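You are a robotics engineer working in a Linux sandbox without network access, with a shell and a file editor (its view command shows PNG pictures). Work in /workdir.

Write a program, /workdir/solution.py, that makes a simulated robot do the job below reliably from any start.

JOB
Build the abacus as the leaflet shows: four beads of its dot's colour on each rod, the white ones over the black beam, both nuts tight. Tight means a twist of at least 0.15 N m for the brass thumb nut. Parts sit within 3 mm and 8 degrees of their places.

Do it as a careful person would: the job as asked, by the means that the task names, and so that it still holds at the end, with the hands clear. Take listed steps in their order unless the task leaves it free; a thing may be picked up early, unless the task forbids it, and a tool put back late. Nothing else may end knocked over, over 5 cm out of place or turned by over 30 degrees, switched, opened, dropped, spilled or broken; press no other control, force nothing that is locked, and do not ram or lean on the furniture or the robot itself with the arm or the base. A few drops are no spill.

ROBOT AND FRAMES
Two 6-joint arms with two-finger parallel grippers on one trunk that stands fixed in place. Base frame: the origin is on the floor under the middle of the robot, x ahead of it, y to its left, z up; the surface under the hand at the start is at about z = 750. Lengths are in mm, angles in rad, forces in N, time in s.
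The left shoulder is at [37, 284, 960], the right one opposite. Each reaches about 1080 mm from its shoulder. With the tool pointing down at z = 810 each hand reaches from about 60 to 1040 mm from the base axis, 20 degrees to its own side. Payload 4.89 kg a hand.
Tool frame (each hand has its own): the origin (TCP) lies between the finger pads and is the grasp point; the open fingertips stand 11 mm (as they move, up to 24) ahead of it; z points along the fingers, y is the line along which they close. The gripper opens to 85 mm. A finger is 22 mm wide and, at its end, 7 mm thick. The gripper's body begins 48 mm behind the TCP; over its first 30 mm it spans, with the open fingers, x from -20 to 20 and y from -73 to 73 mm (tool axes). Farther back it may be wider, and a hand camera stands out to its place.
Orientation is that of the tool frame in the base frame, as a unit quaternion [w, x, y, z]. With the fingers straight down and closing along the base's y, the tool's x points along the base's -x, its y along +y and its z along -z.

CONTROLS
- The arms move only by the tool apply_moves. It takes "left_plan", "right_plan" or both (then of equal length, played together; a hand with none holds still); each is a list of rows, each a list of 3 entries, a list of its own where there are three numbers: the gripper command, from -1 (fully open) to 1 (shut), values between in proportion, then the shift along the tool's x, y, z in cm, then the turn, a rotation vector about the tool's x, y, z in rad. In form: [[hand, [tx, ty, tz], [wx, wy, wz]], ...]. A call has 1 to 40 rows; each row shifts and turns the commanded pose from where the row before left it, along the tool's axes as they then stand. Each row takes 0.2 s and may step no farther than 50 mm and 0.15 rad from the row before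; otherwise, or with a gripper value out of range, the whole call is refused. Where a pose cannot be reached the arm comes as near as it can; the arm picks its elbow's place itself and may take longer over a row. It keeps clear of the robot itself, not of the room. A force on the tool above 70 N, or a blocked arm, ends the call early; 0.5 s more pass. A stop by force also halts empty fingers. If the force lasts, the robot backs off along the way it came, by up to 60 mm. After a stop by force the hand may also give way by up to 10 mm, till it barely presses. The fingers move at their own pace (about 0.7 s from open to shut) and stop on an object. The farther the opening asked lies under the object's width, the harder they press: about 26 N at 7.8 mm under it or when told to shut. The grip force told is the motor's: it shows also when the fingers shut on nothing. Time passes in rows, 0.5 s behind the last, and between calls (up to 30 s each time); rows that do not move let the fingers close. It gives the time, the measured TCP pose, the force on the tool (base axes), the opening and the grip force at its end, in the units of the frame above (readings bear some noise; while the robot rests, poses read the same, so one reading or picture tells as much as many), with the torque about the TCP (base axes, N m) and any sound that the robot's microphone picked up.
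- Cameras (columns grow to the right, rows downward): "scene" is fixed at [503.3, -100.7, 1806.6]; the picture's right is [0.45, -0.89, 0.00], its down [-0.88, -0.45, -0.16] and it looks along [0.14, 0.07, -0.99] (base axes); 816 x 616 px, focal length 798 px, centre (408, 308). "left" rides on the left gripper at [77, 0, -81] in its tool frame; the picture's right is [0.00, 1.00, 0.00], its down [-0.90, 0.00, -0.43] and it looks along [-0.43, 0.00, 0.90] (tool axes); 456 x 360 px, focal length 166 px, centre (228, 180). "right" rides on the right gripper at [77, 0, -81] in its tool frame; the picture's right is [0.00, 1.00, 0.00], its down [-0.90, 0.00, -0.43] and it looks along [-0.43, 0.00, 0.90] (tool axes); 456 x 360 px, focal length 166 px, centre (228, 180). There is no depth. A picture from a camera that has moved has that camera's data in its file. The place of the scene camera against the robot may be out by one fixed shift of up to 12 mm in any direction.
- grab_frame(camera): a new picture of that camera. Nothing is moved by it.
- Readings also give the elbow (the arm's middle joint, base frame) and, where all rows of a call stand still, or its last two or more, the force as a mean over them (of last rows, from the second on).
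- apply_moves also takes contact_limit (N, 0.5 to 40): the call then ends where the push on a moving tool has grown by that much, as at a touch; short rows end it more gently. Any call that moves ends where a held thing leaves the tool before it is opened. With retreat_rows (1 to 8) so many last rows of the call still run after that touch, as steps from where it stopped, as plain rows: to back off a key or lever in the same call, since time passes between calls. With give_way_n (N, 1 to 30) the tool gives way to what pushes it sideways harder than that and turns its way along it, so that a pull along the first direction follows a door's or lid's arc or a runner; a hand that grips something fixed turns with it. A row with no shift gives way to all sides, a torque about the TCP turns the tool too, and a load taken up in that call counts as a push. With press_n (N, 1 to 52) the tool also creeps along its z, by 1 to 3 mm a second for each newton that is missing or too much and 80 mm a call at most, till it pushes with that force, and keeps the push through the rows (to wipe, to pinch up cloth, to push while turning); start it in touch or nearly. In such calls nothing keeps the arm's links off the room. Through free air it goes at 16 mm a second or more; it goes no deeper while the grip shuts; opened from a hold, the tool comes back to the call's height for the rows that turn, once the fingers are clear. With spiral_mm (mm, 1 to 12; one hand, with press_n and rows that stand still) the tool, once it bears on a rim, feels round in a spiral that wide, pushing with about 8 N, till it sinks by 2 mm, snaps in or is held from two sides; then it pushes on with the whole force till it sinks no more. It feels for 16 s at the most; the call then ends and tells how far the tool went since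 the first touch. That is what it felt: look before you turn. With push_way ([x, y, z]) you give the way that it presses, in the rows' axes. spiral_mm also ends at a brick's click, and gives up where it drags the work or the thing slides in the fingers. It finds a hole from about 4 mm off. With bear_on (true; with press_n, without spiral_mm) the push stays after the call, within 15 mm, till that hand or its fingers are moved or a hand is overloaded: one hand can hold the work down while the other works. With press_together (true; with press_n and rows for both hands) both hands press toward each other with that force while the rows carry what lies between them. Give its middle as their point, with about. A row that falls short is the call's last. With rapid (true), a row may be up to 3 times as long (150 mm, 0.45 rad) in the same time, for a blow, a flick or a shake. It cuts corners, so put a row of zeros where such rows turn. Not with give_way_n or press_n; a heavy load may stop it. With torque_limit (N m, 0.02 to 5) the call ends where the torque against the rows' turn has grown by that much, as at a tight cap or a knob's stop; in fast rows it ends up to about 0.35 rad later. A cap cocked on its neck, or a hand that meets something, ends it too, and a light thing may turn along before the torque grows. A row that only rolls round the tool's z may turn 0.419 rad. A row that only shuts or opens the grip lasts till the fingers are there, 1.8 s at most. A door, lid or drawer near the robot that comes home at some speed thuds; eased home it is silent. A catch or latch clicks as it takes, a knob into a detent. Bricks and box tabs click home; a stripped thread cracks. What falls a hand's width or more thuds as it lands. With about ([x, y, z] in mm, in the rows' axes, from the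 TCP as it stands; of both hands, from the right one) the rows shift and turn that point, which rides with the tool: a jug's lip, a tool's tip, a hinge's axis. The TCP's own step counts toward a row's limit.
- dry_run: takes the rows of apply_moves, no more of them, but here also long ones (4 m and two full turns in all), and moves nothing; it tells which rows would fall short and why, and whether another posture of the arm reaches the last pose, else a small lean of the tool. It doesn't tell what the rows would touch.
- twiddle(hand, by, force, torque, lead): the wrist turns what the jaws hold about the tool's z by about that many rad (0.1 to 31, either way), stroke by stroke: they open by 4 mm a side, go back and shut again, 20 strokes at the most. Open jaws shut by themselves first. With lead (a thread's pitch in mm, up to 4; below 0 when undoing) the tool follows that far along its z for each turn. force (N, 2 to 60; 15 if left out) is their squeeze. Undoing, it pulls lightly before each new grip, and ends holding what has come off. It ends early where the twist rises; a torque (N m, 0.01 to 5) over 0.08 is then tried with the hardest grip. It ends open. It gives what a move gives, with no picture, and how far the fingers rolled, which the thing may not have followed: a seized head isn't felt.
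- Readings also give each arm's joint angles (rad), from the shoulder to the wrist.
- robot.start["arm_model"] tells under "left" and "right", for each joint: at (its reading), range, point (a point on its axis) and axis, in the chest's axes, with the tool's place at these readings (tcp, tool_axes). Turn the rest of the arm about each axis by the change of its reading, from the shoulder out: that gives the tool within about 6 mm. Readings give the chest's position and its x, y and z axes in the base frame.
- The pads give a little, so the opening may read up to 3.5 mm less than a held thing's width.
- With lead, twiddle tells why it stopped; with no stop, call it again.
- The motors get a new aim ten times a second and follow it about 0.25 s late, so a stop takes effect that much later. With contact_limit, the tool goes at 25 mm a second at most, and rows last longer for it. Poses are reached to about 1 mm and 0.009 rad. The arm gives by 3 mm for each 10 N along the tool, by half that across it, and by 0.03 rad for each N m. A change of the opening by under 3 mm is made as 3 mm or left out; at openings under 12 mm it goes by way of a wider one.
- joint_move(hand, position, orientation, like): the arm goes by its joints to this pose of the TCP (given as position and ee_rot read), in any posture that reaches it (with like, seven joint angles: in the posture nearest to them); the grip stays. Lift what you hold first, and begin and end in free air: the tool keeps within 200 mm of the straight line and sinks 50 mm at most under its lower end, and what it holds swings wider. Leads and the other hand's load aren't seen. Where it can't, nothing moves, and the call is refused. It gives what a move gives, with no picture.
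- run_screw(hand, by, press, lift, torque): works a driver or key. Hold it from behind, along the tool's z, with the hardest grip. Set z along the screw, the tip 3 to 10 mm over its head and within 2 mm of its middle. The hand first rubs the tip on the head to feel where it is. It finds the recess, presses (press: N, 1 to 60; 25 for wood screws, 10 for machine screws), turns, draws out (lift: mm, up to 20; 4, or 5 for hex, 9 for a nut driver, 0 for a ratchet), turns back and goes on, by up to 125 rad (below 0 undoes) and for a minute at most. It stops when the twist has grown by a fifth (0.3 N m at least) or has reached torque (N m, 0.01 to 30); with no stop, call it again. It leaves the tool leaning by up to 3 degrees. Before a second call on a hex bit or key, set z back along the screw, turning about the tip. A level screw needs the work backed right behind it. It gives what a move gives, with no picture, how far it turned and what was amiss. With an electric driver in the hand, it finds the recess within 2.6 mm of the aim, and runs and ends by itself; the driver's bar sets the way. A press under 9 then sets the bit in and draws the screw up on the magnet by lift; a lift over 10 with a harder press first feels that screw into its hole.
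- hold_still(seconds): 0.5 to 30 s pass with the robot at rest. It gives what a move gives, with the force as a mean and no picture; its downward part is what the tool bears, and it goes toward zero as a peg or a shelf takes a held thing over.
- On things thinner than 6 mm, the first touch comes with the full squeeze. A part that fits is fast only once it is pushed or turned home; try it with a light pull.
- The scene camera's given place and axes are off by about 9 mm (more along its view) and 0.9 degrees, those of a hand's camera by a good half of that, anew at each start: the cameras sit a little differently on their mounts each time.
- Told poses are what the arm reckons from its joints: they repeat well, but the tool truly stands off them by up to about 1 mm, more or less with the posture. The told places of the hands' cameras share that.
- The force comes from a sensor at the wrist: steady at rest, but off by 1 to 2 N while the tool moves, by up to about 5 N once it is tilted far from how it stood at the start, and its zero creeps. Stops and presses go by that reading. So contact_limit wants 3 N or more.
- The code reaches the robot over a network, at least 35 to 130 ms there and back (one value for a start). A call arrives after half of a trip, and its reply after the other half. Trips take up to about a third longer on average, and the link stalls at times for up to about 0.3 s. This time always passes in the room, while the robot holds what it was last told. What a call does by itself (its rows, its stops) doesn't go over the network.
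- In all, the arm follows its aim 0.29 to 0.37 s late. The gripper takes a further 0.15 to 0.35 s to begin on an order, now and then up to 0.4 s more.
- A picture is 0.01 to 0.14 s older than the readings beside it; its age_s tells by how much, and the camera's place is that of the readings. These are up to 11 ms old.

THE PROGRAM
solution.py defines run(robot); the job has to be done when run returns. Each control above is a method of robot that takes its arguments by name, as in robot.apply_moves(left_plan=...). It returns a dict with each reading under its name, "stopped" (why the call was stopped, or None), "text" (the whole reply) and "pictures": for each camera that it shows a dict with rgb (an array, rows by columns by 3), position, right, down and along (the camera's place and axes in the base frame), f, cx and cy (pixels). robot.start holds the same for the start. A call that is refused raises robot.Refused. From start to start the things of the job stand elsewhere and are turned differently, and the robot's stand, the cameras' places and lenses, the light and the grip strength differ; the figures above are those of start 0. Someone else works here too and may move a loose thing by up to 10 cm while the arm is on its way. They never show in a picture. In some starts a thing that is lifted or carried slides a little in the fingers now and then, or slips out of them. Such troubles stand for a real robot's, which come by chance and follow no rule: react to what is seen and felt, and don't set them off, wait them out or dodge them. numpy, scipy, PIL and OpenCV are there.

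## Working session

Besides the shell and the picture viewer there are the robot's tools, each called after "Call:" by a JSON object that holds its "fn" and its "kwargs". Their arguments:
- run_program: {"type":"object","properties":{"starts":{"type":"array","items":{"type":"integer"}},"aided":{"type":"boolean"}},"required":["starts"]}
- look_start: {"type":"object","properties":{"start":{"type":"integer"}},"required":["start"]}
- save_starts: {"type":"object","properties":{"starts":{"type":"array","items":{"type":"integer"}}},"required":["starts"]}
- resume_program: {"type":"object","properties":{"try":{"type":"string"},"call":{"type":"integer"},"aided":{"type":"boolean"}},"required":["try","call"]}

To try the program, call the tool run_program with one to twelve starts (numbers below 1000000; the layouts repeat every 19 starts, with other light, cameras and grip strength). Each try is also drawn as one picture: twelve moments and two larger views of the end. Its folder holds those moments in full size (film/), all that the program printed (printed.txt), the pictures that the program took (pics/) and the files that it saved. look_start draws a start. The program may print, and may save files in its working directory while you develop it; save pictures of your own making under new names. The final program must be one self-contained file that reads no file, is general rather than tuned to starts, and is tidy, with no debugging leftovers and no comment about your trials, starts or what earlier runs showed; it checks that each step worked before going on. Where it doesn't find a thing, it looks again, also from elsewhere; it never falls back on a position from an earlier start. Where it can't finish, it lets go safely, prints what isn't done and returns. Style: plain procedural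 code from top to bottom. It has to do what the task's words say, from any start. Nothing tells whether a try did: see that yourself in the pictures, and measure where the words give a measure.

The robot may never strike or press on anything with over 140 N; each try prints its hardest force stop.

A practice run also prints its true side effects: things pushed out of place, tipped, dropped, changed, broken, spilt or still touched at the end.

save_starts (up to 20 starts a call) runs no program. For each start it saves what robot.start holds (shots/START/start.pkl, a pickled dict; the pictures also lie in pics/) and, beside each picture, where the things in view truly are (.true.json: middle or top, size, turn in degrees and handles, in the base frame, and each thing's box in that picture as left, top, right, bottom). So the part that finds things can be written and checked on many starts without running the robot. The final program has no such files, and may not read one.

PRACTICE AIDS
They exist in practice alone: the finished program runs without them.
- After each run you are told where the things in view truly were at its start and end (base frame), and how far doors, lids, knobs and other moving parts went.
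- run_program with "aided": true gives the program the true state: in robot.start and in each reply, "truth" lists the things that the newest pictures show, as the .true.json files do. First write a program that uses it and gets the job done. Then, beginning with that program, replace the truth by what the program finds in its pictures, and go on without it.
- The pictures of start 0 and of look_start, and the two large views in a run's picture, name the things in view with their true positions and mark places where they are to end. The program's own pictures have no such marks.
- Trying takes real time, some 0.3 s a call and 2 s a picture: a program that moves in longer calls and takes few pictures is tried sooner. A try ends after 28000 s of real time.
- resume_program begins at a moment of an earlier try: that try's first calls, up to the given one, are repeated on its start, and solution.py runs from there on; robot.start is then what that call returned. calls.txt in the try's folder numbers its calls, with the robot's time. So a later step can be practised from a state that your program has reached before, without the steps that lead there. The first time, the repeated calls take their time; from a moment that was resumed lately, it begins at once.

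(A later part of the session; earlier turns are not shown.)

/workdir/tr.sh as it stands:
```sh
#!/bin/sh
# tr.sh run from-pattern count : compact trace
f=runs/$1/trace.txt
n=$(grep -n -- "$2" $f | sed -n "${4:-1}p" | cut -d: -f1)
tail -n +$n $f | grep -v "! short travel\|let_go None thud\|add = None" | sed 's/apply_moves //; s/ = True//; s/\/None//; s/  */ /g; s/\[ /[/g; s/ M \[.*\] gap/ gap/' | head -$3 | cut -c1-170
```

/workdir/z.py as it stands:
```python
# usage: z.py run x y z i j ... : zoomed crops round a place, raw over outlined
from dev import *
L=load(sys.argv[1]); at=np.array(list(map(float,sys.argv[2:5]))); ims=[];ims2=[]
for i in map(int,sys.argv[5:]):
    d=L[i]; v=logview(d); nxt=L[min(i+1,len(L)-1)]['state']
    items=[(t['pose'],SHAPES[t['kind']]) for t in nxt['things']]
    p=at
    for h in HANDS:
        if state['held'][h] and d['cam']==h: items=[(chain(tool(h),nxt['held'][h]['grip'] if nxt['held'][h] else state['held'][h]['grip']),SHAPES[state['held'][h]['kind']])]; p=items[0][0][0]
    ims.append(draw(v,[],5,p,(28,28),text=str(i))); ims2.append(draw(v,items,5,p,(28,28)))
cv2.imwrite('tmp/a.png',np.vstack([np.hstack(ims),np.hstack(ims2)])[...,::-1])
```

```bash
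cd /workdir; cp -r src src_v4; ls runs/018_start19 runs/018_start19/film | head -40; cat > anom.sh <<'E'
#!/bin/sh
# anom.sh prefix : what went other than straight
for d in runs/$1_*; do echo "== $d  $(grep -c 'torque asked' $d/trace.txt) tight"; grep "take = None\|lay_down>\|search>\|FAILED\|sits = False\|track_stand = False\|measure_grip = False\|remeasure = 0.00\|grip_nut\|! short\|left the\|slip\|thud\|hold_post = None\|start_nut = False" $d/trace.txt | grep -v "let_go None thud\|! short travel" | sed 's/apply_moves //; s/\/None//; s/  */ /g; s/\[ /[/g; s/ M \[.*\] gap/ gap/' | cut -c1-${2:-120}; done
E
chmod +x anom.sh; ./anom.sh 018
```

```text
runs/018_start19:
calls.txt
film
film.png
log.pkl
pics
printed.txt
snaps.pkl
solution.py
trace.txt

runs/018_start19/film:
00_0s.png
01_37s.png
02_67s.png
03_127s.png
04_177s.png
05_251s.png
06_350s.png
07_471s.png
08_618s.png
09_825s.png
10_976s.png
11_1173s.png
== runs/018_start19  2 tight
 931 c507 p99 lay_down> right
== runs/018_start20  2 tight
 138 c88 p26 take = None 
 1051 c526 p106 lay_down> right
== runs/018_start21  2 tight
 320 c206 p48 take = None 
 345 c215 p52 take = None 
 369 c224 p56 take = None 
 374 c227 p58 search> 
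== runs/018_start22  2 tight
 136 c86 p27 remeasure = 0.00 bead/yellow@[642. 212. 767.] t0 s1.23 last 0.23
 136 c86 p27 take = None 
 597 c366 p82 take = None 
 701 c425 p94 measure_grip = False left [0.08 0. 16.81] lean -0.1 roll 0.0 gap 22.8 sh 0.27
 702 c427 p95 measure_grip = False left [0.08 0. 16.81] lean -0.1 roll 0.0 gap 22.8 sh 0.22
 704 c429 p96 measure_grip = False left [0.08 0. 16.81] lean -0.1 roll 0.0 gap 22.8 sh 0.27
 705 c431 p97 measure_grip = False left [0.08 0. 16.81] lean -0.1 roll 0.0 gap 22.8 sh 0.23
 705 c431 p97 lay_down> left
 743 c453 p101 lay_down> left
== runs/018_start23  2 tight
 68 c42 p18 remeasure = 0.00 bead/blue@[689.4 246.9 767. ] t0 s1.27 last 0.03
 68 c42 p18 take = None 
 573 c354 p79 lay_down> right [((array([909.89, 27.38, 777.06]), array([[1., 0., -0.], [-0
 597 c371 p81 lay_down> right [((array([910.6 , 27.52, 777.04]), array([[1., 0., -0.], [-0
 1144 c582 p118 lay_down> left
== runs/018_start24  2 tight
 558 c336 p71 lay_down> right [((array([859.31, -120.49, 777.06]), array([[1., 0., 0.], 
 1083 c538 p105 lay_down> right
== runs/018_start25  2 tight
== runs/018_start26  2 tight
 965 c488 p97 lay_down> right
== runs/018_start28  2 tight
 176 c114 p30 remeasure = 0.00 bead/yellow@[822.7 -46.4 767. ] t0 s1.17 last 0.00
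 176 c114 p30 take = None 
 545 c340 p70 lay_down> left [((array([909.3 , 79.66, 777.07]), array([[1., -0., -0.], [0
 568 c354 p72 lay_down> left [((array([909.6 , 79.71, 777.02]), array([[1., -0., -0.], [0
 811 c488 p97 ! short glide right [-8.36 -1.55 -0.15] goal [794.26 45.05 957.66] [-0.47 8.39 -87.35] stretch 830 roll 1.
 815 c491 p97 ! short settle right [-8.73 -1.88 0.62] goal [794.23 44.78 955.09] [-0.39 7.53 -87.81] stretch 825 roll 1.
 816 c492 p97 ! short line_up right [-6.45 -2.9 0.84] goal [793.35 45.2 954.67] [-0.3 7.46 -87.81] stretch 824 roll 1.93
== runs/018_start30  2 tight
 548 c332 p70 lay_down> left [((array([860.23, 78.42, 777.04]), array([[1., -0., -0.], [0
 575 c347 p72 lay_down> left [((array([859.71, 78.06, 776.96]), array([[1., -0., -0.], [0
 852 c498 p96 ! travel stopped in row 16 (right hand): the held thing left the tool thud [786.7, -39.2, 984.2] F [0.3, 0
 856 c498 p96 travel FAILED aim right [786.7 -39.2 983.16] [786.23 -6.92 958.68]
 860 c501 p97 sits = False sh 0.23 [-0.39 -0.26 -3.15]
 860 c501 p97 sits = False sh 0.17 [0.07 -0.05 0.95]
 860 c501 p97 sits = False sh 0.24 [0.29 0.05 2.74]
 860 c501 p97 sits = False sh 0.25 [0.14 0.07 1.17]
 860 c501 p97 sits = False sh 0.25 [-0.02 0.12 -0.34]
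 860 c501 p97 sits = False sh 0.24 [-0.17 0.11 -1.76]
 860 c501 p97 sits = False sh 0.17 [-0.01 0.09 -0.34]
 883 c513 p100 lay_down> left
 914 c530 p102 lay_down> left
 914 c530 p102 travel FAILED lay_down left [865.6 10.2 826.44] [679.15 -69.62 827.02]
 914 c530 p102 travel FAILED lay_down left [865.6 10.2 826.44] [679.18 -69.49 827.02]
 914 c530 p102 travel FAILED lay_down left [865.6 10.2 826.44] [679.18 -69.74 827.02]
 914 c530 p102 travel FAILED lay_down left [865.6 10.2 826.44] [679.27 -69.4 827.02]
 914 c530 p102 travel FAILED lay_down left [865.6 10.2 826.44] [679.27 -69.83 827.02]
 914 c530 p102 travel FAILED lay_down left [865.6 10.2 826.44] [679.4 -69.36 827.02]
 914 c530 p102 travel FAILED lay_down left [865.6 10.2 826.44] [679.4 -69.87 827.02]
 914 c530 p102 travel FAILED lay_down left [865.6 10.2 826.44] [679.53 -69.83 827.02]
 914 c530 p102 travel FAILED lay_down left [865.6 10.2 826.44] [679.53 -69.4 827.02]
 914 c530 p102 travel FAILED lay_down left [865.6 10.2 826.44] [679.62 -69.49 827.02]
 914 c530 p102 travel FAILED lay_down left [865.6 10.2 826.44] [679.65 -69.62 827.02]
 914 c530 p102 travel FAILED lay_down left [865.6 10.2 826.44] [679.17 -89.62 827.02]
 914 c530 p102 travel FAILED lay_down left [865.6 10.2 826.44] [679.2 -89.74 827.02]
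 914 c530 p102 travel FAILED lay_down left [865.6 10.2 826.44] [679.2 -89.49 827.02]
 914 c530 p102 travel FAILED lay_down left [865.6 10.2 826.44] [679.29 -89.83 827.02]
 914 c530 p102 travel FAILED lay_down left [865.6 10.2 826.44] [679.29 -89.4 827.02]
 914 c530 p102 travel FAILED lay_down left [865.6 10.2 826.44] [679.42 -89.36 827.02]
 914 c530 p102 travel FAILED lay_down left [865.6 10.2 826.44] [679.42 -89.87 827.02]
 914 c530 p102 travel FAILED lay_down left [865.6 10.2 826.44] [679.55 -89.83 827.02]
 914 c530 p102 travel FAILED lay_down left [865.6 10.2 826.44] [679.55 -89.4 827.02]
 914 c530 p102 travel FAILED lay_down left [865.6 10.2 826.44] [679.64 -89.49 827.02]
 914 c530 p102 travel FAILED lay_down left [865.6 10.2 826.44] [679.67 -89.62 827.02]
 914 c530 p102 travel FAILED lay_down left [865.6 10.2 826.44] [679.19 -109.62 827.02]
 914 c530 p102 travel FAILED lay_down left [865.6 10.2 826.44] [679.22 -109.49 827.02]
 914 c530 p102 travel FAILED lay_down left [865.6 10.2 826.44] [679.22 -109.74 827.02]
 914 c530 p102 travel FAILED lay_down left [865.6 10.2 826.44] [679.31 -109.4 827.02]
 914 c530 p102 travel FAILED lay_down left [865.6 10.2 826.44] [679.31 -109.83 827.02]
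 914 c530 p102 travel FAILED lay_down left [865.6 10.2 826.44] [679.44 -109.36 827.02]
 914 c530 p102 travel FAILED lay_down left [865.6 10.2 826.44] [679.44 -109.87 827.02]
 914 c530 p102 travel FAILED lay_down left [865.6 10.2 826.44] [679.57 -109.83 827.02]
 914 c530 p102 travel FAILED lay_down left [865.6 10.2 826.44] [679.57 -109.4 827.02]
 914 c530 p102 travel FAILED lay_down left [865.6 10.2 826.44] [679.66 -109.49 827.02]
 914 c530 p102 travel FAILED lay_down left [865.6 10.2 826.44] [679.69 -109.62 827.02]
 914 c530 p102 travel FAILED lay_down left [865.6 10.2 826.44] [679.21 -129.62 827.02]
 914 c530 p102 travel FAILED lay_down left [865.6 10.2 826.44] [679.24 -129.49 827.02]
 914 c530 p102 travel FAILED lay_down left [865.6 10.2 826.44] [679.24 -129.74 827.02]
 914 c530 p102 travel FAILED lay_down left [865.6 10.2 826.44] [679.33 -129.4 827.02]
 914 c530 p102 travel FAILED lay_down left [865.6 10.2 826.44] [679.33 -129.83 827.02]
 914 c530 p102 travel FAILED lay_down left [865.6 10.2 826.44] [679.46 -129.36 827.02]
 914 c530 p102 travel FAILED lay_down left [865.6 10.2 826.44] [679.46 -129.87 827.02]
 914 c530 p102 travel FAILED lay_down left [865.6 10.2 826.44] [679.58 -129.83 827.02]
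 914 c530 p102 travel FAILED lay_down left [865.6 10.2 826.44] [679.58 -129.4 827.02]
 914 c530 p102 travel FAILED lay_down left [865.6 10.2 826.44] [679.68 -129.49 827.02]
 914 c530 p102 travel FAILED lay_down left [865.6 10.2 826.44] [679.71 -129.62 827.02]
 914 c530 p102 travel FAILED lay_down left [865.6 10.2 826.44] [679.23 -149.62 827.02]
 914 c530 p102 travel FAILED lay_down left [865.6 10.2 826.44] [679.26 -149.49 827.02]
 914 c530 p102 travel FAILED lay_down left [865.6 10.2 826.44] [679.26 -149.74 827.02]
 914 c530 p102 travel FAILED lay_down left [865.6 10.2 826.44] [679.35 -149.4 827.02]
 914 c530 p102 travel FAILED lay_down left [865.6 10.2 826.44] [679.35 -149.83 827.02]
 914 c530 p102 travel FAILED lay_down left [865.6 10.2 826.44] [679.48 -149.36 827.02]
 914 c530 p102 travel FAILED lay_down left [865.6 10.2 826.44] [679.48 -149.87 827.02]
 914 c530 p102 travel FAILED lay_down left [865.6 10.2 826.44] [679.6 -149.83 827.02]
 914 c530 p102 travel FAILED lay_down left [865.6 10.2 826.44] [679.6 -149.4 827.02]
 914 c530 p102 travel FAILED lay_down left [865.6 10.2 826.44] [679.7 -149.49 827.02]
 914 c530 p102 travel FAILED lay_down left [865.6 10.2 826.44] [679.73 -149.62 827.02]
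 914 c530 p102 travel FAILED lay_down left [865.6 10.2 826.44] [679.25 -169.62 827.02]
 914 c530 p102 travel FAILED lay_down left [865.6 10.2 826.44] [679.28 -169.74 827.02]
 914 c530 p102 travel FAILED lay_down left [865.6 10.2 826.44] [679.28 -169.49 827.02]
 914 c530 p102 travel FAILED lay_down left [865.6 10.2 826.44] [679.37 -169.4 827.02]
 914 c530 p102 travel FAILED lay_down left [865.6 10.2 826.44] [679.37 -169.83 827.02]
 914 c530 p102 travel FAILED lay_down left [865.6 10.2 826.44] [679.5 -169.36 827.02]
 914 c530 p102 travel FAILED lay_down left [865.6 10.2 826.44] [679.5 -169.87 827.02]
 914 c530 p102 travel FAILED lay_down left [865.6 10.2 826.44] [679.62 -169.83 827.02]
 914 c530 p102 travel FAILED lay_down left [865.6 10.2 826.44] [679.62 -169.4 827.02]
 914 c530 p102 travel FAILED lay_down left [865.6 10.2 826.44] [679.72 -169.49 827.02]
 914 c530 p102 travel FAILED lay_down left [865.6 10.2 826.44] [679.75 -169.62 827.02]
 914 c530 p102 travel FAILED lay_down left [865.6 10.2 826.44] [679.26 -189.62 827.02]
 914 c530 p102 travel FAILED lay_down left [865.6 10.2 826.44] [679.3 -189.49 827.02]
 914 c530 p102 travel FAILED lay_down left [865.6 10.2 826.44] [679.3 -189.74 827.02]
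 914 c530 p102 travel FAILED lay_down left [865.6 10.2 826.44] [679.39 -189.83 827.02]
 914 c530 p102 travel FAILED lay_down left [865.6 10.2 826.44] [679.39 -189.4 827.02]
 914 c530 p102 travel FAILED lay_down left [865.6 10.2 826.44] [679.52 -189.36 827.02]
 914 c530 p102 travel FAILED lay_down left [865.6 10.2 826.44] [679.52 -189.87 827.02]
 914 c530 p102 travel FAILED lay_down left [865.6 10.2 826.44] [679.64 -189.83 827.02]
 914 c530 p102 travel FAILED lay_down left [865.6 10.2 826.44] [679.64 -189.4 827.02]
 914 c530 p102 travel FAILED lay_down left [865.6 10.2 826.44] [679.74 -189.49 827.02]
 914 c530 p102 travel FAILED lay_down left [865.6 10.2 826.44] [679.77 -189.62 827.02]
 914 c530 p102 travel FAILED lay_down left [865.6 10.2 826.44] [699.15 -69.6 827.02]
 914 c530 p102 travel FAILED lay_down left [865.6 10.2 826.44] [699.18 -69.47 827.02]
 914 c530 p102 travel FAILED lay_down left [865.6 10.2 826.44] [699.18 -69.72 827.02]
 914 c530 p102 travel FAILED lay_down left [865.6 10.2 826.44] [699.27 -69.81 827.02]
 914 c530 p102 travel FAILED lay_down left [865.6 10.2 826.44] [699.27 -69.38 827.02]
 914 c530 p102 travel FAILED lay_down left [865.6 10.2 826.44] [699.4 -69.85 827.02]
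 914 c530 p102 travel FAILED lay_down left [865.6 10.2 826.44] [699.4 -69.34 827.02]
 914 c530 p102 travel FAILED lay_down left [865.6 10.2 826.44] [699.53 -69.81 827.02]
 914 c530 p102 travel FAILED lay_down left [865.6 10.2 826.44] [699.53 -69.38 827.02]
 914 c530 p102 travel FAILED lay_down left [865.6 10.2 826.44] [699.65 -69.6 827.02]
 914 c530 p102 travel FAILED lay_down left [865.6 10.2 826.44] [699.17 -89.6 827.02]
 914 c530 p102 travel FAILED lay_down left [865.6 10.2 826.44] [699.2 -89.72 827.02]
 914 c530 p102 travel FAILED lay_down left [865.6 10.2 826.44] [699.2 -89.47 827.02]
 914 c530 p102 travel FAILED lay_down left [865.6 10.2 826.44] [699.29 -89.81 827.02]
 914 c530 p102 travel FAILED lay_down left [865.6 10.2 826.44] [699.29 -89.38 827.02]
 914 c530 p102 travel FAILED lay_down left [865.6 10.2 826.44] [699.42 -89.34 827.02]
 914 c530 p102 travel FAILED lay_down left [865.6 10.2 826.44] [699.42 -89.85 827.02]
 914 c530 p102 travel FAILED lay_down left [865.6 10.2 826.44] [699.55 -89.81 827.02]
 914 c530 p102 travel FAILED lay_down left [865.6 10.2 826.44] [699.55 -89.38 827.02]
 914 c530 p102 travel FAILED lay_down left [865.6 10.2 826.44] [699.67 -89.6 827.02]
 914 c530 p102 travel FAILED lay_down left [865.6 10.2 826.44] [699.19 -109.6 827.02]
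 914 c530 p102 travel FAILED lay_down left [865.6 10.2 826.44] [699.22 -109.47 827.02]
 914 c530 p102 travel FAILED lay_down left [865.6 10.2 826.44] [699.22 -109.72 827.02]
 914 c530 p102 travel FAILED lay_down left [865.6 10.2 826.44] [699.31 -109.38 827.02]
 914 c530 p102 travel FAILED lay_down left [865.6 10.2 826.44] [699.31 -109.81 827.02]
 914 c530 p102 travel FAILED lay_down left [865.6 10.2 826.44] [699.44 -109.34 827.02]
 914 c530 p102 travel FAILED lay_down left [865.6 10.2 826.44] [699.44 -109.85 827.02]
 914 c530 p102 travel FAILED lay_down left [865.6 10.2 826.44] [699.57 -109.81 827.02]
 914 c530 p102 travel FAILED lay_down left [865.6 10.2 826.44] [699.57 -109.38 827.02]
 914 c530 p102 travel FAILED lay_down left [865.6 10.2 826.44] [699.66 -109.47 827.02]
 914 c530 p102 travel FAILED lay_down left [865.6 10.2 826.44] [699.69 -109.6 827.02]
 914 c530 p102 travel FAILED lay_down left [865.6 10.2 826.44] [699.21 -129.6 827.02]
 914 c530 p102 travel FAILED lay_down left [865.6 10.2 826.44] [699.24 -129.72 827.02]
 914 c530 p102 travel FAILED lay_down left [865.6 10.2 826.44] [699.24 -129.47 827.02]
 914 c530 p102 travel FAILED lay_down left [865.6 10.2 826.44] [699.33 -129.38 827.02]
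 914 c530 p102 travel FAILED lay_down left [865.6 10.2 826.44] [699.33 -129.81 827.02]
 914 c530 p102 travel FAILED lay_down left [865.6 10.2 826.44] [699.46 -129.34 827.02]
 914 c530 p102 travel FAILED lay_down left [865.6 10.2 826.44] [699.46 -129.85 827.02]
 914 c530 p102 travel FAILED lay_down left [865.6 10.2 826.44] [699.58 -129.81 827.02]
 914 c530 p102 travel FAILED lay_down left [865.6 10.2 826.44] [699.58 -129.38 827.02]
 914 c530 p102 travel FAILED lay_down left [865.6 10.2 826.44] [699.68 -129.47 827.02]
 914 c530 p102 travel FAILED lay_down left [865.6 10.2 826.44] [699.71 -129.6 827.02]
 914 c530 p102 travel FAILED lay_down left [865.6 10.2 826.44] [699.23 -149.6 827.02]
 914 c530 p102 travel FAILED lay_down left [865.6 10.2 826.44] [699.26 -149.47 827.02]
 914 c530 p102 travel FAILED lay_down left [865.6 10.2 826.44] [699.26 -149.72 827.02]
 914 c530 p102 travel FAILED lay_down left [865.6 10.2 826.44] [699.35 -149.38 827.02]
 914 c530 p102 travel FAILED lay_down left [865.6 10.2 826.44] [699.35 -149.81 827.02]
 914 c530 p102 travel FAILED lay_down left [865.6 10.2 826.44] [699.48 -149.34 827.02]
 914 c530 p102 travel FAILED lay_down left [865.6 10.2 826.44] [699.48 -149.85 827.02]
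 914 c530 p102 travel FAILED lay_down left [865.6 10.2 826.44] [699.6 -149.81 827.02]
 914 c530 p102 travel FAILED lay_down left [865.6 10.2 826.44] [699.6 -149.38 827.02]
 914 c530 p102 travel FAILED lay_down left [865.6 10.2 826.44] [699.7 -149.47 827.02]
 914 c530 p102 travel FAILED lay_down left [865.6 10.2 826.44] [699.73 -149.6 827.02]
 914 c530 p102 travel FAILED lay_down left [865.6 10.2 826.44] [699.13 -49.6 827.02]
 914 c530 p102 travel FAILED lay_down left [865.6 10.2 826.44] [699.16 -49.47 827.02]
 914 c530 p102 travel FAILED lay_down left [865.6 10.2 826.44] [699.16 -49.72 827.02]
 914 c530 p102 travel FAILED lay_down left [865.6 10.2 826.44] [699.25 -49.81 827.02]
 914 c530 p102 travel FAILED lay_down left [865.6 10.2 826.44] [699.25 -49.38 827.02]
 914 c530 p102 travel FAILED lay_down left [865.6 10.2 826.44] [699.38 -49.34 827.02]
 914 c530 p102 travel FAILED lay_down left [865.6 10.2 826.44] [699.38 -49.85 827.02]
 914 c530 p102 travel FAILED lay_down left [865.6 10.2 826.44] [699.51 -49.81 827.02]
 914 c530 p102 travel FAILED lay_down left [865.6 10.2 826.44] [699.63 -49.6 827.02]
 914 c530 p102 travel FAILED lay_down left [865.6 10.2 826.44] [679.13 -49.62 827.02]
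 914 c530 p102 travel FAILED lay_down left [865.6 10.2 826.44] [679.16 -49.74 827.02]
 914 c530 p102 travel FAILED lay_down left [865.6 10.2 826.44] [679.16 -49.49 827.02]
 914 c530 p102 travel FAILED lay_down left [865.6 10.2 826.44] [679.25 -49.4 827.02]
 914 c530 p102 travel FAILED lay_down left [865.6 10.2 826.44] [679.25 -49.83 827.02]
 914 c530 p102 travel FAILED lay_down left [865.6 10.2 826.44] [679.38 -49.36 827.02]
 914 c530 p102 travel FAILED lay_down left [865.6 10.2 826.44] [679.38 -49.87 827.02]
 914 c530 p102 travel FAILED lay_down left [865.6 10.2 826.44] [679.51 -49.83 827.02]
 914 c530 p102 travel FAILED lay_down left [865.6 10.2 826.44] [679.51 -49.4 827.02]
 914 c530 p102 travel FAILED lay_down left [865.6 10.2 826.44] [679.63 -49.62 827.02]
 914 c530 p102 travel FAILED lay_down left [865.6 10.2 826.44] [679.01 70.38 827.02]
 914 c530 p102 travel FAILED lay_down left [865.6 10.2 826.44] [679.05 70.26 827.02]
 914 c530 p102 travel FAILED lay_down left [865.6 10.2 826.44] [679.05 70.51 827.02]
 914 c530 p102 travel FAILED lay_down left [865.6 10.2 826.44] [679.14 70.17 827.02]
 914 c530 p102 travel FAILED lay_down left [865.6 10.2 826.44] [678.99 90.38 827.02]
 914 c530 p102 travel FAILED lay_down left [865.6 10.2 826.44] [679.03 90.26 827.02]
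 914 c530 p102 travel FAILED lay_down left [865.6 10.2 826.44] [679.03 90.51 827.02]
 914 c530 p102 travel FAILED lay_down left [865.6 10.2 826.44] [699.25 -169.6 827.02]
 914 c530 p102 travel FAILED lay_down left [865.6 10.2 826.44] [699.28 -169.72 827.02]
 914 c530 p102 travel FAILED lay_down left [865.6 10.2 826.44] [699.28 -169.47 827.02]
 914 c530 p102 travel FAILED lay_down left [865.6 10.2 826.44] [699.37 -169.81 827.02]
 914 c530 p102 travel FAILED lay_down left [865.6 10.2 826.44] [699.37 -169.38 827.02]
 914 c530 p102 travel FAILED lay_down left [865.6 10.2 826.44] [699.5 -169.34 827.02]
 914 c530 p102 travel FAILED lay_down left [865.6 10.2 826.44] [699.5 -169.85 827.02]
 914 c530 p102 travel FAILED lay_down left [865.6 10.2 826.44] [699.62 -169.81 827.02]
 914 c530 p102 travel FAILED lay_down left [865.6 10.2 826.44] [699.62 -169.38 827.02]
 914 c530 p102 travel FAILED lay_down left [865.6 10.2 826.44] [699.72 -169.47 827.02]
 914 c530 p102 travel FAILED lay_down left [865.6 10.2 826.44] [699.75 -169.6 827.02]
 914 c530 p102 travel FAILED lay_down left [865.6 10.2 826.44] [678.86 230.38 827.02]
 914 c530 p102 travel FAILED lay_down left [865.6 10.2 826.44] [678.89 230.51 827.02]
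 914 c530 p102 travel FAILED lay_down left [865.6 10.2 826.44] [678.98 230.17 827.02]
 914 c530 p102 travel FAILED lay_down left [865.6 10.2 826.44] [678.98 230.6 827.02]
 914 c530 p102 travel FAILED lay_down left [865.6 10.2 826.44] [679.11 230.64 827.02]
 914 c530 p102 travel FAILED lay_down left [865.6 10.2 826.44] [679.11 230.13 827.02]
 914 c530 p102 travel FAILED lay_down left [865.6 10.2 826.44] [679.23 230.6 827.02]
 914 c530 p102 travel FAILED lay_down left [865.6 10.2 826.44] [678.97 110.38 827.02]
 914 c530 p102 travel FAILED lay_down left [865.6 10.2 826.44] [679.01 110.51 827.02]
 914 c530 p102 travel FAILED lay_down left [865.6 10.2 826.44] [679.01 110.26 827.02]
 914 c530 p102 travel FAILED lay_down left [865.6 10.2 826.44] [699.26 -189.6 827.02]
 914 c530 p102 travel FAILED lay_down left [865.6 10.2 826.44] [699.3 -189.72 827.02]
 914 c530 p102 travel FAILED lay_down left [865.6 10.2 826.44] [699.3 -189.47 827.02]
 914 c530 p102 travel FAILED lay_down left [865.6 10.2 826.44] [699.39 -189.38 827.02]
 914 c530 p102 travel FAILED lay_down left [865.6 10.2 826.44] [699.39 -189.81 827.02]
 914 c530 p102 travel FAILED lay_down left [865.6 10.2 826.44] [699.52 -189.85 827.02]
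 914 c530 p102 travel FAILED lay_down left [865.6 10.2 826.44] [699.52 -189.34 827.02]
 914 c530 p102 travel FAILED lay_down left [865.6 10.2 826.44] [699.64 -189.81 827.02]
 914 c530 p102 travel FAILED lay_down left [865.6 10.2 826.44] [699.64 -189.38 827.02]
 914 c530 p102 travel FAILED lay_down left [865.6 10.2 826.44] [699.74 -189.47 827.02]
 914 c530 p102 travel FAILED lay_down left [865.6 10.2 826.44] [699.77 -189.6 827.02]
 952 c534 p102 travel FAILED park left [879.2 30.1 826.44] [300. 430. 1050.]
 957 c537 p102 ! short glide right [-5.48 -6.54 0.25] goal [714.68 10.44 964.41] [0. 0. 0.] stretch 716 roll 0.41 [-0.4,
 958 c537 p102 travel FAILED view_from right [709.2 3.9 964.66] [714.68 10.44 964.41]
 959 c538 p102 travel FAILED view_from right [709.1 5.4 971.76] [707.26 10.44 1013.86]
 959 c538 p102 take = None 
 961 c539 p102 travel FAILED park left [879. 30.1 831.54] [300. 430. 1050.]
 984 c552 p105 lay_down> left
== runs/018_start34  2 tight
 397 c247 p56 take = None 
 406 c251 p58 search> 
 478 c272 p65 take = None 
 506 c278 p68 take = None 
 510 c281 p70 search> 
 627 c313 p82 take = None 
 632 c317 p84 search> 
 804 c386 p103 lay_down> left
 1003 c493 p122 lay_down> left
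 1443 c658 p149 lay_down> right
== runs/018_start37  2 tight
 167 c109 p31 remeasure = 0.00 bead/yellow@[563.1 43.1 767. ] t0 s1.22 last 0.00
 167 c109 p31 take = None 
 681 c431 p88 lay_down> right
```

```bash
cd /workdir && sed -i 's/| cut -c1-${2:-120}; done/| cut -c1-${2:-120} | awk '"'"'{k=$2 $4 $5 $6} k!=p{print} {p=k}'"'"'; done/' anom.sh && sed -i 's/| head -\$3 | cut/| awk '"'"'{k=$2 $4 $5 $6} k!=p{print} {p=k}'"'"' | head -$3 | cut/' tr.sh && ./tr.sh 018_start30 "c498 " 40 | cut -c1-150; echo; ./tr.sh 018_start22 "c36[0-9] p8. .*take>" 10| cut -c1-150;  ./tr.sh 018_start22 "c425 " 3| cut -c1-150
```

```text
 852 c498 p96 ! travel stopped in row 16 (right hand): the held thing left the tool thud [786.7, -39.2, 984.2] F [0.3, 0.3, 0.3] gap 0.0 
 856 c498 p96 travel FAILED aim right [786.7 -39.2 983.16] [786.23 -6.92 958.68]
 860 c501 p97 track_stand [768.9 78.2 777.02] 0.1953 sh 0.77
 860 c501 p97 sits = False sh 0.23 [-0.39 -0.26 -3.15]
 860 c501 p97 nut_on_stud = None 
 864 c503 p98 track_stand [769.16 78.45 777. ] 0.1924 sh 0.85
 864 c503 p98 survey = None nu1.08 nu1.05 re0.33 nu0.54 wh0.57 wh0.20 nu0.41 wh0.19 wh0.31
 864 c503 p98 take> nut@[679.5 271. 769. ] t0 s1.08 ('nut', None) ('nut', -88.0, 146.0)
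 871 c506 p99 track_stand [769.58 79.01 776.95] 0.1950 sh 0.86
 871 c506 p99 remeasure = 0.85 nut@[679.9 270.2 769. ] t0 s1.08 last 0.73
 874 c508 p100 remeasure = 0.78 nut@[679.8 270.4 769. ] t0 s1.08 last 0.70
 883 c513 p100 take = left left [-0.35 0. 17.33] lean 0.1 roll 0.0 gap 24.5 R[-0. -0. -0.]
 883 c513 p100 lay_down> left
 894 c517 p100 lay_down = None 
 894 c517 p100 take> nut@[865.9 10.2 769. ] t0 s1.05 ('nut', None) ('nut', -88.0, 146.0)
 898 c520 p101 track_stand [768.71 78.28 777.26] 0.1938 sh 0.88
 898 c520 p101 remeasure = 0.85 nut@[865.5 10.2 769. ] t0 s1.05 last 0.73
 902 c522 p102 remeasure = 0.78 nut@[865.5 10.3 769. ] t0 s1.05 last 0.71
 914 c530 p102 take = left left [-0.28 0. 17.01] lean -0.1 roll 0.0 gap 24.8 R[-0. -0. 45.]
 914 c530 p102 lay_down> left
 914 c530 p102 travel FAILED lay_down left [865.6 10.2 826.44] [679.15 -69.62 827.02]
 952 c534 p102 lay_down = None 
 952 c534 p102 take> nut@[679.3 10.4 769. ] t0 s2.00 ('nut', None) ('nut', -88.0, 146.0)
 952 c534 p102 travel FAILED park left [879.2 30.1 826.44] [300. 430. 1050.]
 957 c537 p102 ! short glide right [-5.48 -6.54 0.25] goal [714.68 10.44 964.41] [0. 0. 0.] stretch 716 roll 0.41 [-0.4, 0.5, 0.3]
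 958 c537 p102 travel FAILED view_from right [709.2 3.9 964.66] [714.68 10.44 964.41]
 959 c538 p102 travel FAILED view_from right [709.1 5.4 971.76] [707.26 10.44 1013.86]
 959 c538 p102 take = None 
 961 c539 p102 travel FAILED park left [879. 30.1 831.54] [300. 430. 1050.]
 965 c541 p103 track_stand [769.17 78.42 777. ] 0.1928 sh 0.86
 965 c541 p103 survey = None nu1.07 re0.30 nu0.86 nu0.53 wh0.56 wh0.20 nu0.39 wh0.31
 965 c541 p103 take> nut@[879.6 30.9 769. ] t0 s0.86 ('nut', None) ('nut', -88.0, 146.0)
 970 c544 p104 track_stand [769.39 77.83 777.03] 0.1928 sh 0.83
 970 c544 p104 remeasure = 0.92 nut@[879.6 30.1 769. ] t0 s0.86 last 0.80
 974 c546 p105 remeasure = 0.81 nut@[879.4 29.9 769. ] t0 s0.86 last 0.74
 984 c552 p105 take = left left [-0.39 0. 17.9 ] lean 0.0 roll 0.0 gap 24.5 R[0. 0. -45.]
 984 c552 p105 lay_down> left
 997 c556 p105 lay_down = None 
 997 c556 p105 take> nut@[679.1 -69.7 769.8] t0 s2.00 ('nut', None) ('nut', -88.0, 146.0)
 1008 c560 p106 track_stand [769.56 79.32 777.02] 0.1954 sh 0.83

 593 c363 p81 take> bead/white@[866.3 12.5 758. ] t0 s0.92 ('bead', 'white') ('bead', -45.0, 100.0)
 597 c366 p82 remeasure = 0.88 bead/white@[864.7 12.5 758. ] t0 s0.92 last 0.70
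 597 c366 p82 take = None 
 603 c368 p83 track_stand [758.33 -21.14 777.03] -0.0067 sh 0.77
 603 c368 p83 survey = None to1.03 nu1.09 nu1.03 re0.33 wh0.91 nu0.53 wh1.01 wh1.01 wh0.60 wh0.25 wh0.20
 603 c368 p83 take> bead/white@[770.5 252.7 767. ] t0 s1.01 ('bead', 'white') ('bead', -45.0, 100.0)
 612 c371 p84 track_stand [758.48 -21.1 777.18] -0.0097 sh 0.83
 612 c371 p84 remeasure = 0.96 bead/white@[770.5 251.9 767. ] t0 s1.01 last 0.80
 614 c373 p85 remeasure = 0.88 bead/white@[770.7 251.8 767.1] t0 s1.01 last 0.79
 624 c379 p85 take = left left [-0.05 0. 17.22] lean -0.1 roll 0.0 gap 24.1 R[0. 0. -0.]
 701 c425 p94 measure_grip = False left [0.08 0. 16.81] lean -0.1 roll 0.0 gap 22.8 sh 0.27
 702 c427 p95 measure_grip = False left [0.08 0. 16.81] lean -0.1 roll 0.0 gap 22.8 sh 0.22
 704 c429 p96 measure_grip = False left [0.08 0. 16.81] lean -0.1 roll 0.0 gap 22.8 sh 0.27
```

```bash
cd /workdir && ./tr.sh 018_start21 "c19[0-9] .*take>\|c20[0-5] .*take>" 32 | grep -v track_stand | cut -c1-140; echo; ./tr.sh 018_start34 "c23[5-9] .*take>\|c24[0-5] .*take>" 50 | grep -v track_stand | cut -c1-140
```

```text
 310 c199 p45 take> bead/blue@[673.1 112.9 758. ] t0 s0.87 ('bead', 'blue') ('bead', -45.0, 56.0)
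 314 c202 p46 remeasure = 0.88 bead/blue@[673.9 111.7 762.1] t35 s0.87 last 0.84
 320 c206 p48 remeasure = 0.84 bead/white@[673.6 111.4 760.6] t34 s0.87 last 0.87
 320 c206 p48 take = None 
 326 c208 p49 survey = None be1.33 to0.58 bl0.88 re1.23 re1.25 ye1.20 nu1.06 ye1.07 nu1.04 wh0.96 nu0.43 wh1.00 wh0.97 wh0.57 wh0.13 wh0.28 
 326 c208 p49 take> bead/blue@[673.1 113. 758. ] t0 s0.88 ('bead', 'blue') ('bead', -45.0, 56.0)
 338 c211 p50 remeasure = 0.87 bead/blue@[674. 111.3 760.3] t33 s0.88 last 0.80
 345 c215 p52 remeasure = 0.81 bead/white@[673.5 111.4 760.4] t34 s0.88 last 0.85
 345 c215 p52 take = None 
 350 c217 p53 survey = None be1.32 to0.57 bl0.90 re1.24 re1.25 ye1.19 nu1.08 ye1.08 nu1.02 wh0.97 nu0.41 wh1.01 wh0.99 wh0.57 wh0.13 wh0.27 
 350 c217 p53 take> bead/blue@[673.1 112.9 758. ] t0 s0.90 ('bead', 'blue') ('bead', -45.0, 56.0)
 362 c220 p54 remeasure = 0.79 bead/blue@[674. 111.5 762.2] t35 s0.90 last 0.76
 369 c224 p56 remeasure = 0.82 bead/white@[673.6 111.4 760.6] t34 s0.90 last 0.89
 369 c224 p56 take = None 
 374 c226 p57 survey = None be1.32 to0.89 bl0.85 re1.22 re1.24 nu1.07 ye1.16 ye1.08 nu1.02 wh0.96 nu0.42 wh1.02 wh0.97 wh0.55 wh0.12 wh0.25 
 374 c227 p58 survey = None be1.33 to0.89 bl0.88 re1.24 re1.25 nu1.06 ye1.18 ye1.09 nu1.01 wh0.96 bl0.03 nu0.39 wh1.00 wh1.00 wh0.53 wh0.14 
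 374 c227 p58 search> 
 487 c256 p69 search = None 
 487 c256 p69 take> bead/blue@[673.1 112.9 758. ] t0 s0.88 ('bead', 'blue') ('bead', -45.0, 56.0)
 494 c259 p70 remeasure = 0.71 bead/blue@[673.7 112.2 760.4] t34 s0.88 last 0.65
 500 c263 p72 remeasure = 0.70 bead/blue@[673.8 111.9 760.7] t33 s0.88 last 0.65
 504 c265 p73 remeasure = 0.69 bead/blue@[673.8 112. 760.8] t32 s0.88 last 0.74
 515 c271 p73 take = left left [-5.83 0. 17.73] lean -35.1 roll 0.0 gap 25.5 R[7. 4. 2.]
 523 c273 p74 measure_grip left [-5.45 0.11 17.67] lean -35.6 roll -0.0 gap 25.5 sh 0.54
 526 c276 p74 line_up = None err [0.39 0.35 0.3 ]
 538 c282 p75 sits sh 0.58 [-0.08 -0.42 -0.31]

 377 c240 p53 take> bead/yellow@[571.8 -8.6 758. ] t0 s0.67 ('bead', 'yellow') ('bead', 0.0, 56.0)
 389 c243 p54 remeasure = 0.55 nut@[571.5 -11.1 760.1] t93 s0.67 last 0.55
 397 c247 p56 remeasure = 0.49 nut@[569.8 -9.1 763.2] t84 s0.67 last 0.53
 397 c247 p56 take = None 
 406 c250 p57 survey = None be1.23 to1.14 re1.25 re1.20 nu1.08 ye0.68 nu0.72 nu0.46 wh0.98 wh0.96 wh0.56 wh1.11 nu0.45 wh0.16 wh0.21 wh0.24
 406 c251 p58 survey = None be1.23 to1.12 re1.25 re1.21 nu1.06 ye0.65 nu0.68 nu0.49 wh0.97 wh0.95 wh0.59 wh1.10 nu0.43 wh0.17 wh0.24
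 406 c251 p58 search> 
 463 c265 p62 search = None 
 463 c265 p62 take> bead/yellow@[572.3 -8. 758. ] t0 s0.78 ('bead', 'yellow') ('bead', 0.0, 56.0)
 471 c268 p63 remeasure = 0.73 nut@[570.2 -8.2 760.5] t91 s0.78 last 0.72
 478 c272 p65 remeasure = 0.58 nut@[569.7 -8.8 762.4] t90 s0.78 last 0.63
 478 c272 p65 take = None 
 486 c274 p66 survey = None be1.23 to1.12 re1.25 re1.21 nu1.07 ye0.67 nu0.71 nu0.48 wh0.97 wh0.96 wh0.56 wh1.10 nu0.45 wh0.16 wh0.21 wh0.23
 486 c275 p67 survey = None be1.22 to1.13 re1.25 re1.20 nu1.06 nu0.73 nu0.66 nu0.50 bl0.31 wh0.98 wh0.97 wh0.56 wh1.10 nu0.46 wh0.17 wh0.21 
 486 c275 p67 take> nut@[719.4 -161.2 769. ] t0 s1.06 ('bead', 'yellow') ('bead', 0.0, 56.0)
 506 c278 p68 remeasure = 0.77 nut@[720.7 -160.5 769. ] t0 s1.06 last 0.64
 506 c278 p68 take = None 
 510 c280 p69 survey = None be1.23 to1.14 re1.20 re1.25 nu1.09 nu0.70 ye0.67 nu0.50 wh0.98 wh0.97 wh0.57 wh1.10 wh0.17 wh0.22 wh0.22
 510 c281 p70 survey = None be1.23 to1.12 re1.20 re1.26 nu1.06 ye0.68 nu0.71 nu0.48 wh0.96 wh0.96 wh0.54 wh1.09 nu0.43 wh0.15 wh0.21 wh0.24
 510 c281 p70 search> 
 615 c309 p81 search = None 
 615 c309 p81 take> nut@[719.4 -161.2 769. ] t0 s1.06 ('bead', 'yellow') ('bead', 0.0, 56.0)
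 627 c313 p82 remeasure = 0.79 nut@[720.6 -160.3 769. ] t0 s1.06 last 0.67
 627 c313 p82 take = None 
 632 c316 p83 survey = None be1.22 to1.13 re1.25 re1.21 nu1.06 ye0.67 nu0.70 nu0.48 wh0.98 wh0.96 wh0.56 wh1.11 nu0.43 wh0.16 wh0.22 wh0.23
 632 c317 p84 survey = None be1.23 to1.13 re1.20 re1.25 nu1.09 nu0.64 nu0.69 nu0.51 bl0.32 wh0.98 wh0.97 wh0.55 wh1.10 nu0.44 wh0.16 wh0.21 
 632 c317 p84 search> 
 733 c346 p95 search = None 
 733 c346 p95 take> nut@[571.6 83.5 760. ] t0 s0.69 ('bead', 'yellow') ('bead', 0.0, 56.0)
 744 c349 p96 remeasure = 0.52 nut@[573.4 82. 764.8] t95 s0.69 last 0.53
 751 c353 p98 remeasure = 0.41 bead/yellow@[570.7 81.8 762.8] t77 s0.69 last 0.36
 758 c355 p99 remeasure = 0.38 bead/yellow@[571.2 81.7 762.8] t72 s0.69 last 0.51
 775 c362 p99 take = left left [-6.43 0. 19.21] lean 45.2 roll 0.0 gap 23.9 R[-6. 26. 2.]
 780 c364 p100 measure_grip left [-6.68 0.03 19.07] lean 45.4 roll 0.0 gap 23.9 sh 0.57
 783 c367 p100 line_up = None err [-0.74 -0.34 -0.84]
 783 c368 p100 ! feel_down stopped in row 5 (left hand): touch None [790.9, -20.2, 928.8] F [-1.2, -1.0, -1.4] gap 23.9 
 787 c371 p101 measure_grip left [-6.84 -0.12 18.94] lean 45.4 roll -0.0 gap 23.9 sh 0.51
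```

```bash
cd /workdir && ./tr.sh 018_start28 "c48[0-2] " 14 | grep -v track_stand | cut -c1-150; echo; ./tr.sh 018_start22 "c40[0-9] .*add>\|c41[0-9] .*add>" 22 | grep -v track_stand | cut -c1-150; python3 z.py 018_start21 673.6 111.4 761 46 47 48 70 71 72; cp tmp/a.png tmp/b.png; python3 z.py 018_start34 571 82 763 95 96 97 98 99 100; python3 -c "
import cv2,numpy as np
a=cv2.imread('/workdir/tmp/b.png');b=cv2.imread('/workdir/tmp/a.png');cv2.imwrite('/workdir/tmp/a.png',np.vstack([a[:280],b[:280]]))"
```

```text
 794 c480 p96 remeasure = 0.83 top bar@[886.4 -251. 760.8] t26 s1.26 last 0.70
 804 c485 p96 take = right right [5.82 0. 22.16] lean 0.0 roll 0.0 gap 24.8 R[17. 0. 0.]
 811 c487 p97 measure_grip right [5.91 -0.11 22.94] lean 0.1 roll -8.4 gap 24.4 sh 0.84
 811 c488 p97 ! short glide right [-8.36 -1.55 -0.15] goal [794.26 45.05 957.66] [-0.47 8.39 -87.35] stretch 830 roll 1.92 [-0.5, 0.0, -0.8]
 815 c491 p97 ! short settle right [-8.73 -1.88 0.62] goal [794.23 44.78 955.09] [-0.39 7.53 -87.81] stretch 825 roll 1.93 [-0.3, 0.1, -0.8]
 816 c492 p97 ! short line_up right [-6.45 -2.9 0.84] goal [793.35 45.2 954.67] [-0.3 7.46 -87.81] stretch 824 roll 1.93 [0.5, -0.3, -0.2]
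 817 c492 p97 line_up = None err [-6.99 -2.35 0.8 ]
 817 c493 p97 ! feel_down stopped in row 7 (right hand): touch None [787.0, 42.3, 950.6] F [0.1, 0.2, -0.1] gap 24.4 
 829 c498 p99 measure_grip right [6.1 -0.56 22.95] lean -0.1 roll -8.0 gap 24.4 sh 0.82
 832 c501 p99 line_up = None err [0.2 0.06 -0.29]
 842 c507 p100 sits sh 0.82 [0.23 0.15 -0.04]

 682 c411 p91 add> ('bead', 45.0, 100.0) white
 682 c411 p91 take> bead/white@[629.4 56.8 767. ] t0 s1.01 ('bead', 'white') ('bead', 45.0, 100.0)
 685 c414 p92 remeasure = 0.92 bead/white@[629.5 56.8 767. ] t0 s1.01 last 0.76
 687 c416 p93 remeasure = 0.83 bead/white@[629.9 56.7 767.1] t0 s1.01 last 0.73
 697 c423 p93 take = left left [0.08 0. 16.81] lean -0.1 roll 0.0 gap 24.1 R[-0. 0. 0.]
 701 c425 p94 measure_grip = False left [0.08 0. 16.81] lean -0.1 roll 0.0 gap 22.8 sh 0.27
 702 c427 p95 measure_grip = False left [0.08 0. 16.81] lean -0.1 roll 0.0 gap 22.8 sh 0.22
 704 c429 p96 measure_grip = False left [0.08 0. 16.81] lean -0.1 roll 0.0 gap 22.8 sh 0.27
 705 c431 p97 measure_grip = False left [0.08 0. 16.81] lean -0.1 roll 0.0 gap 22.8 sh 0.23
 705 c431 p97 lay_down> left
 715 c435 p97 lay_down = None 
 715 c435 p97 take> bead/white@[659.1 30.3 767.5] t0 s2.00 ('bead', 'white') ('bead', 45.0, 100.0)
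 718 c438 p98 remeasure = 0.70 bead/white@[660.8 34.5 769.6] t89 s2.00 last 0.77
 724 c442 p100 remeasure = 0.76 bead/white@[660.3 34.3 770.9] t90 s2.00 last 0.69
 729 c444 p101 remeasure = 0.65 bead/white@[660.4 34.4 770.8] t90 s2.00 last 0.85
 743 c453 p101 take = left left [-9.91 0. 20.96] lean 44.6 roll 0.0 gap 24.5 R[-46. -4. 80.]
 743 c453 p101 lay_down> left
 752 c457 p101 lay_down = None 
 752 c457 p101 take> bead/white@[659.8 50. 776.6] t1 s2.00 ('bead', 'white') ('bead', 45.0, 100.0)
 756 c460 p102 remeasure = 0.95 bead/white@[661.4 46.9 767. ] t0 s2.00 last 0.80
```

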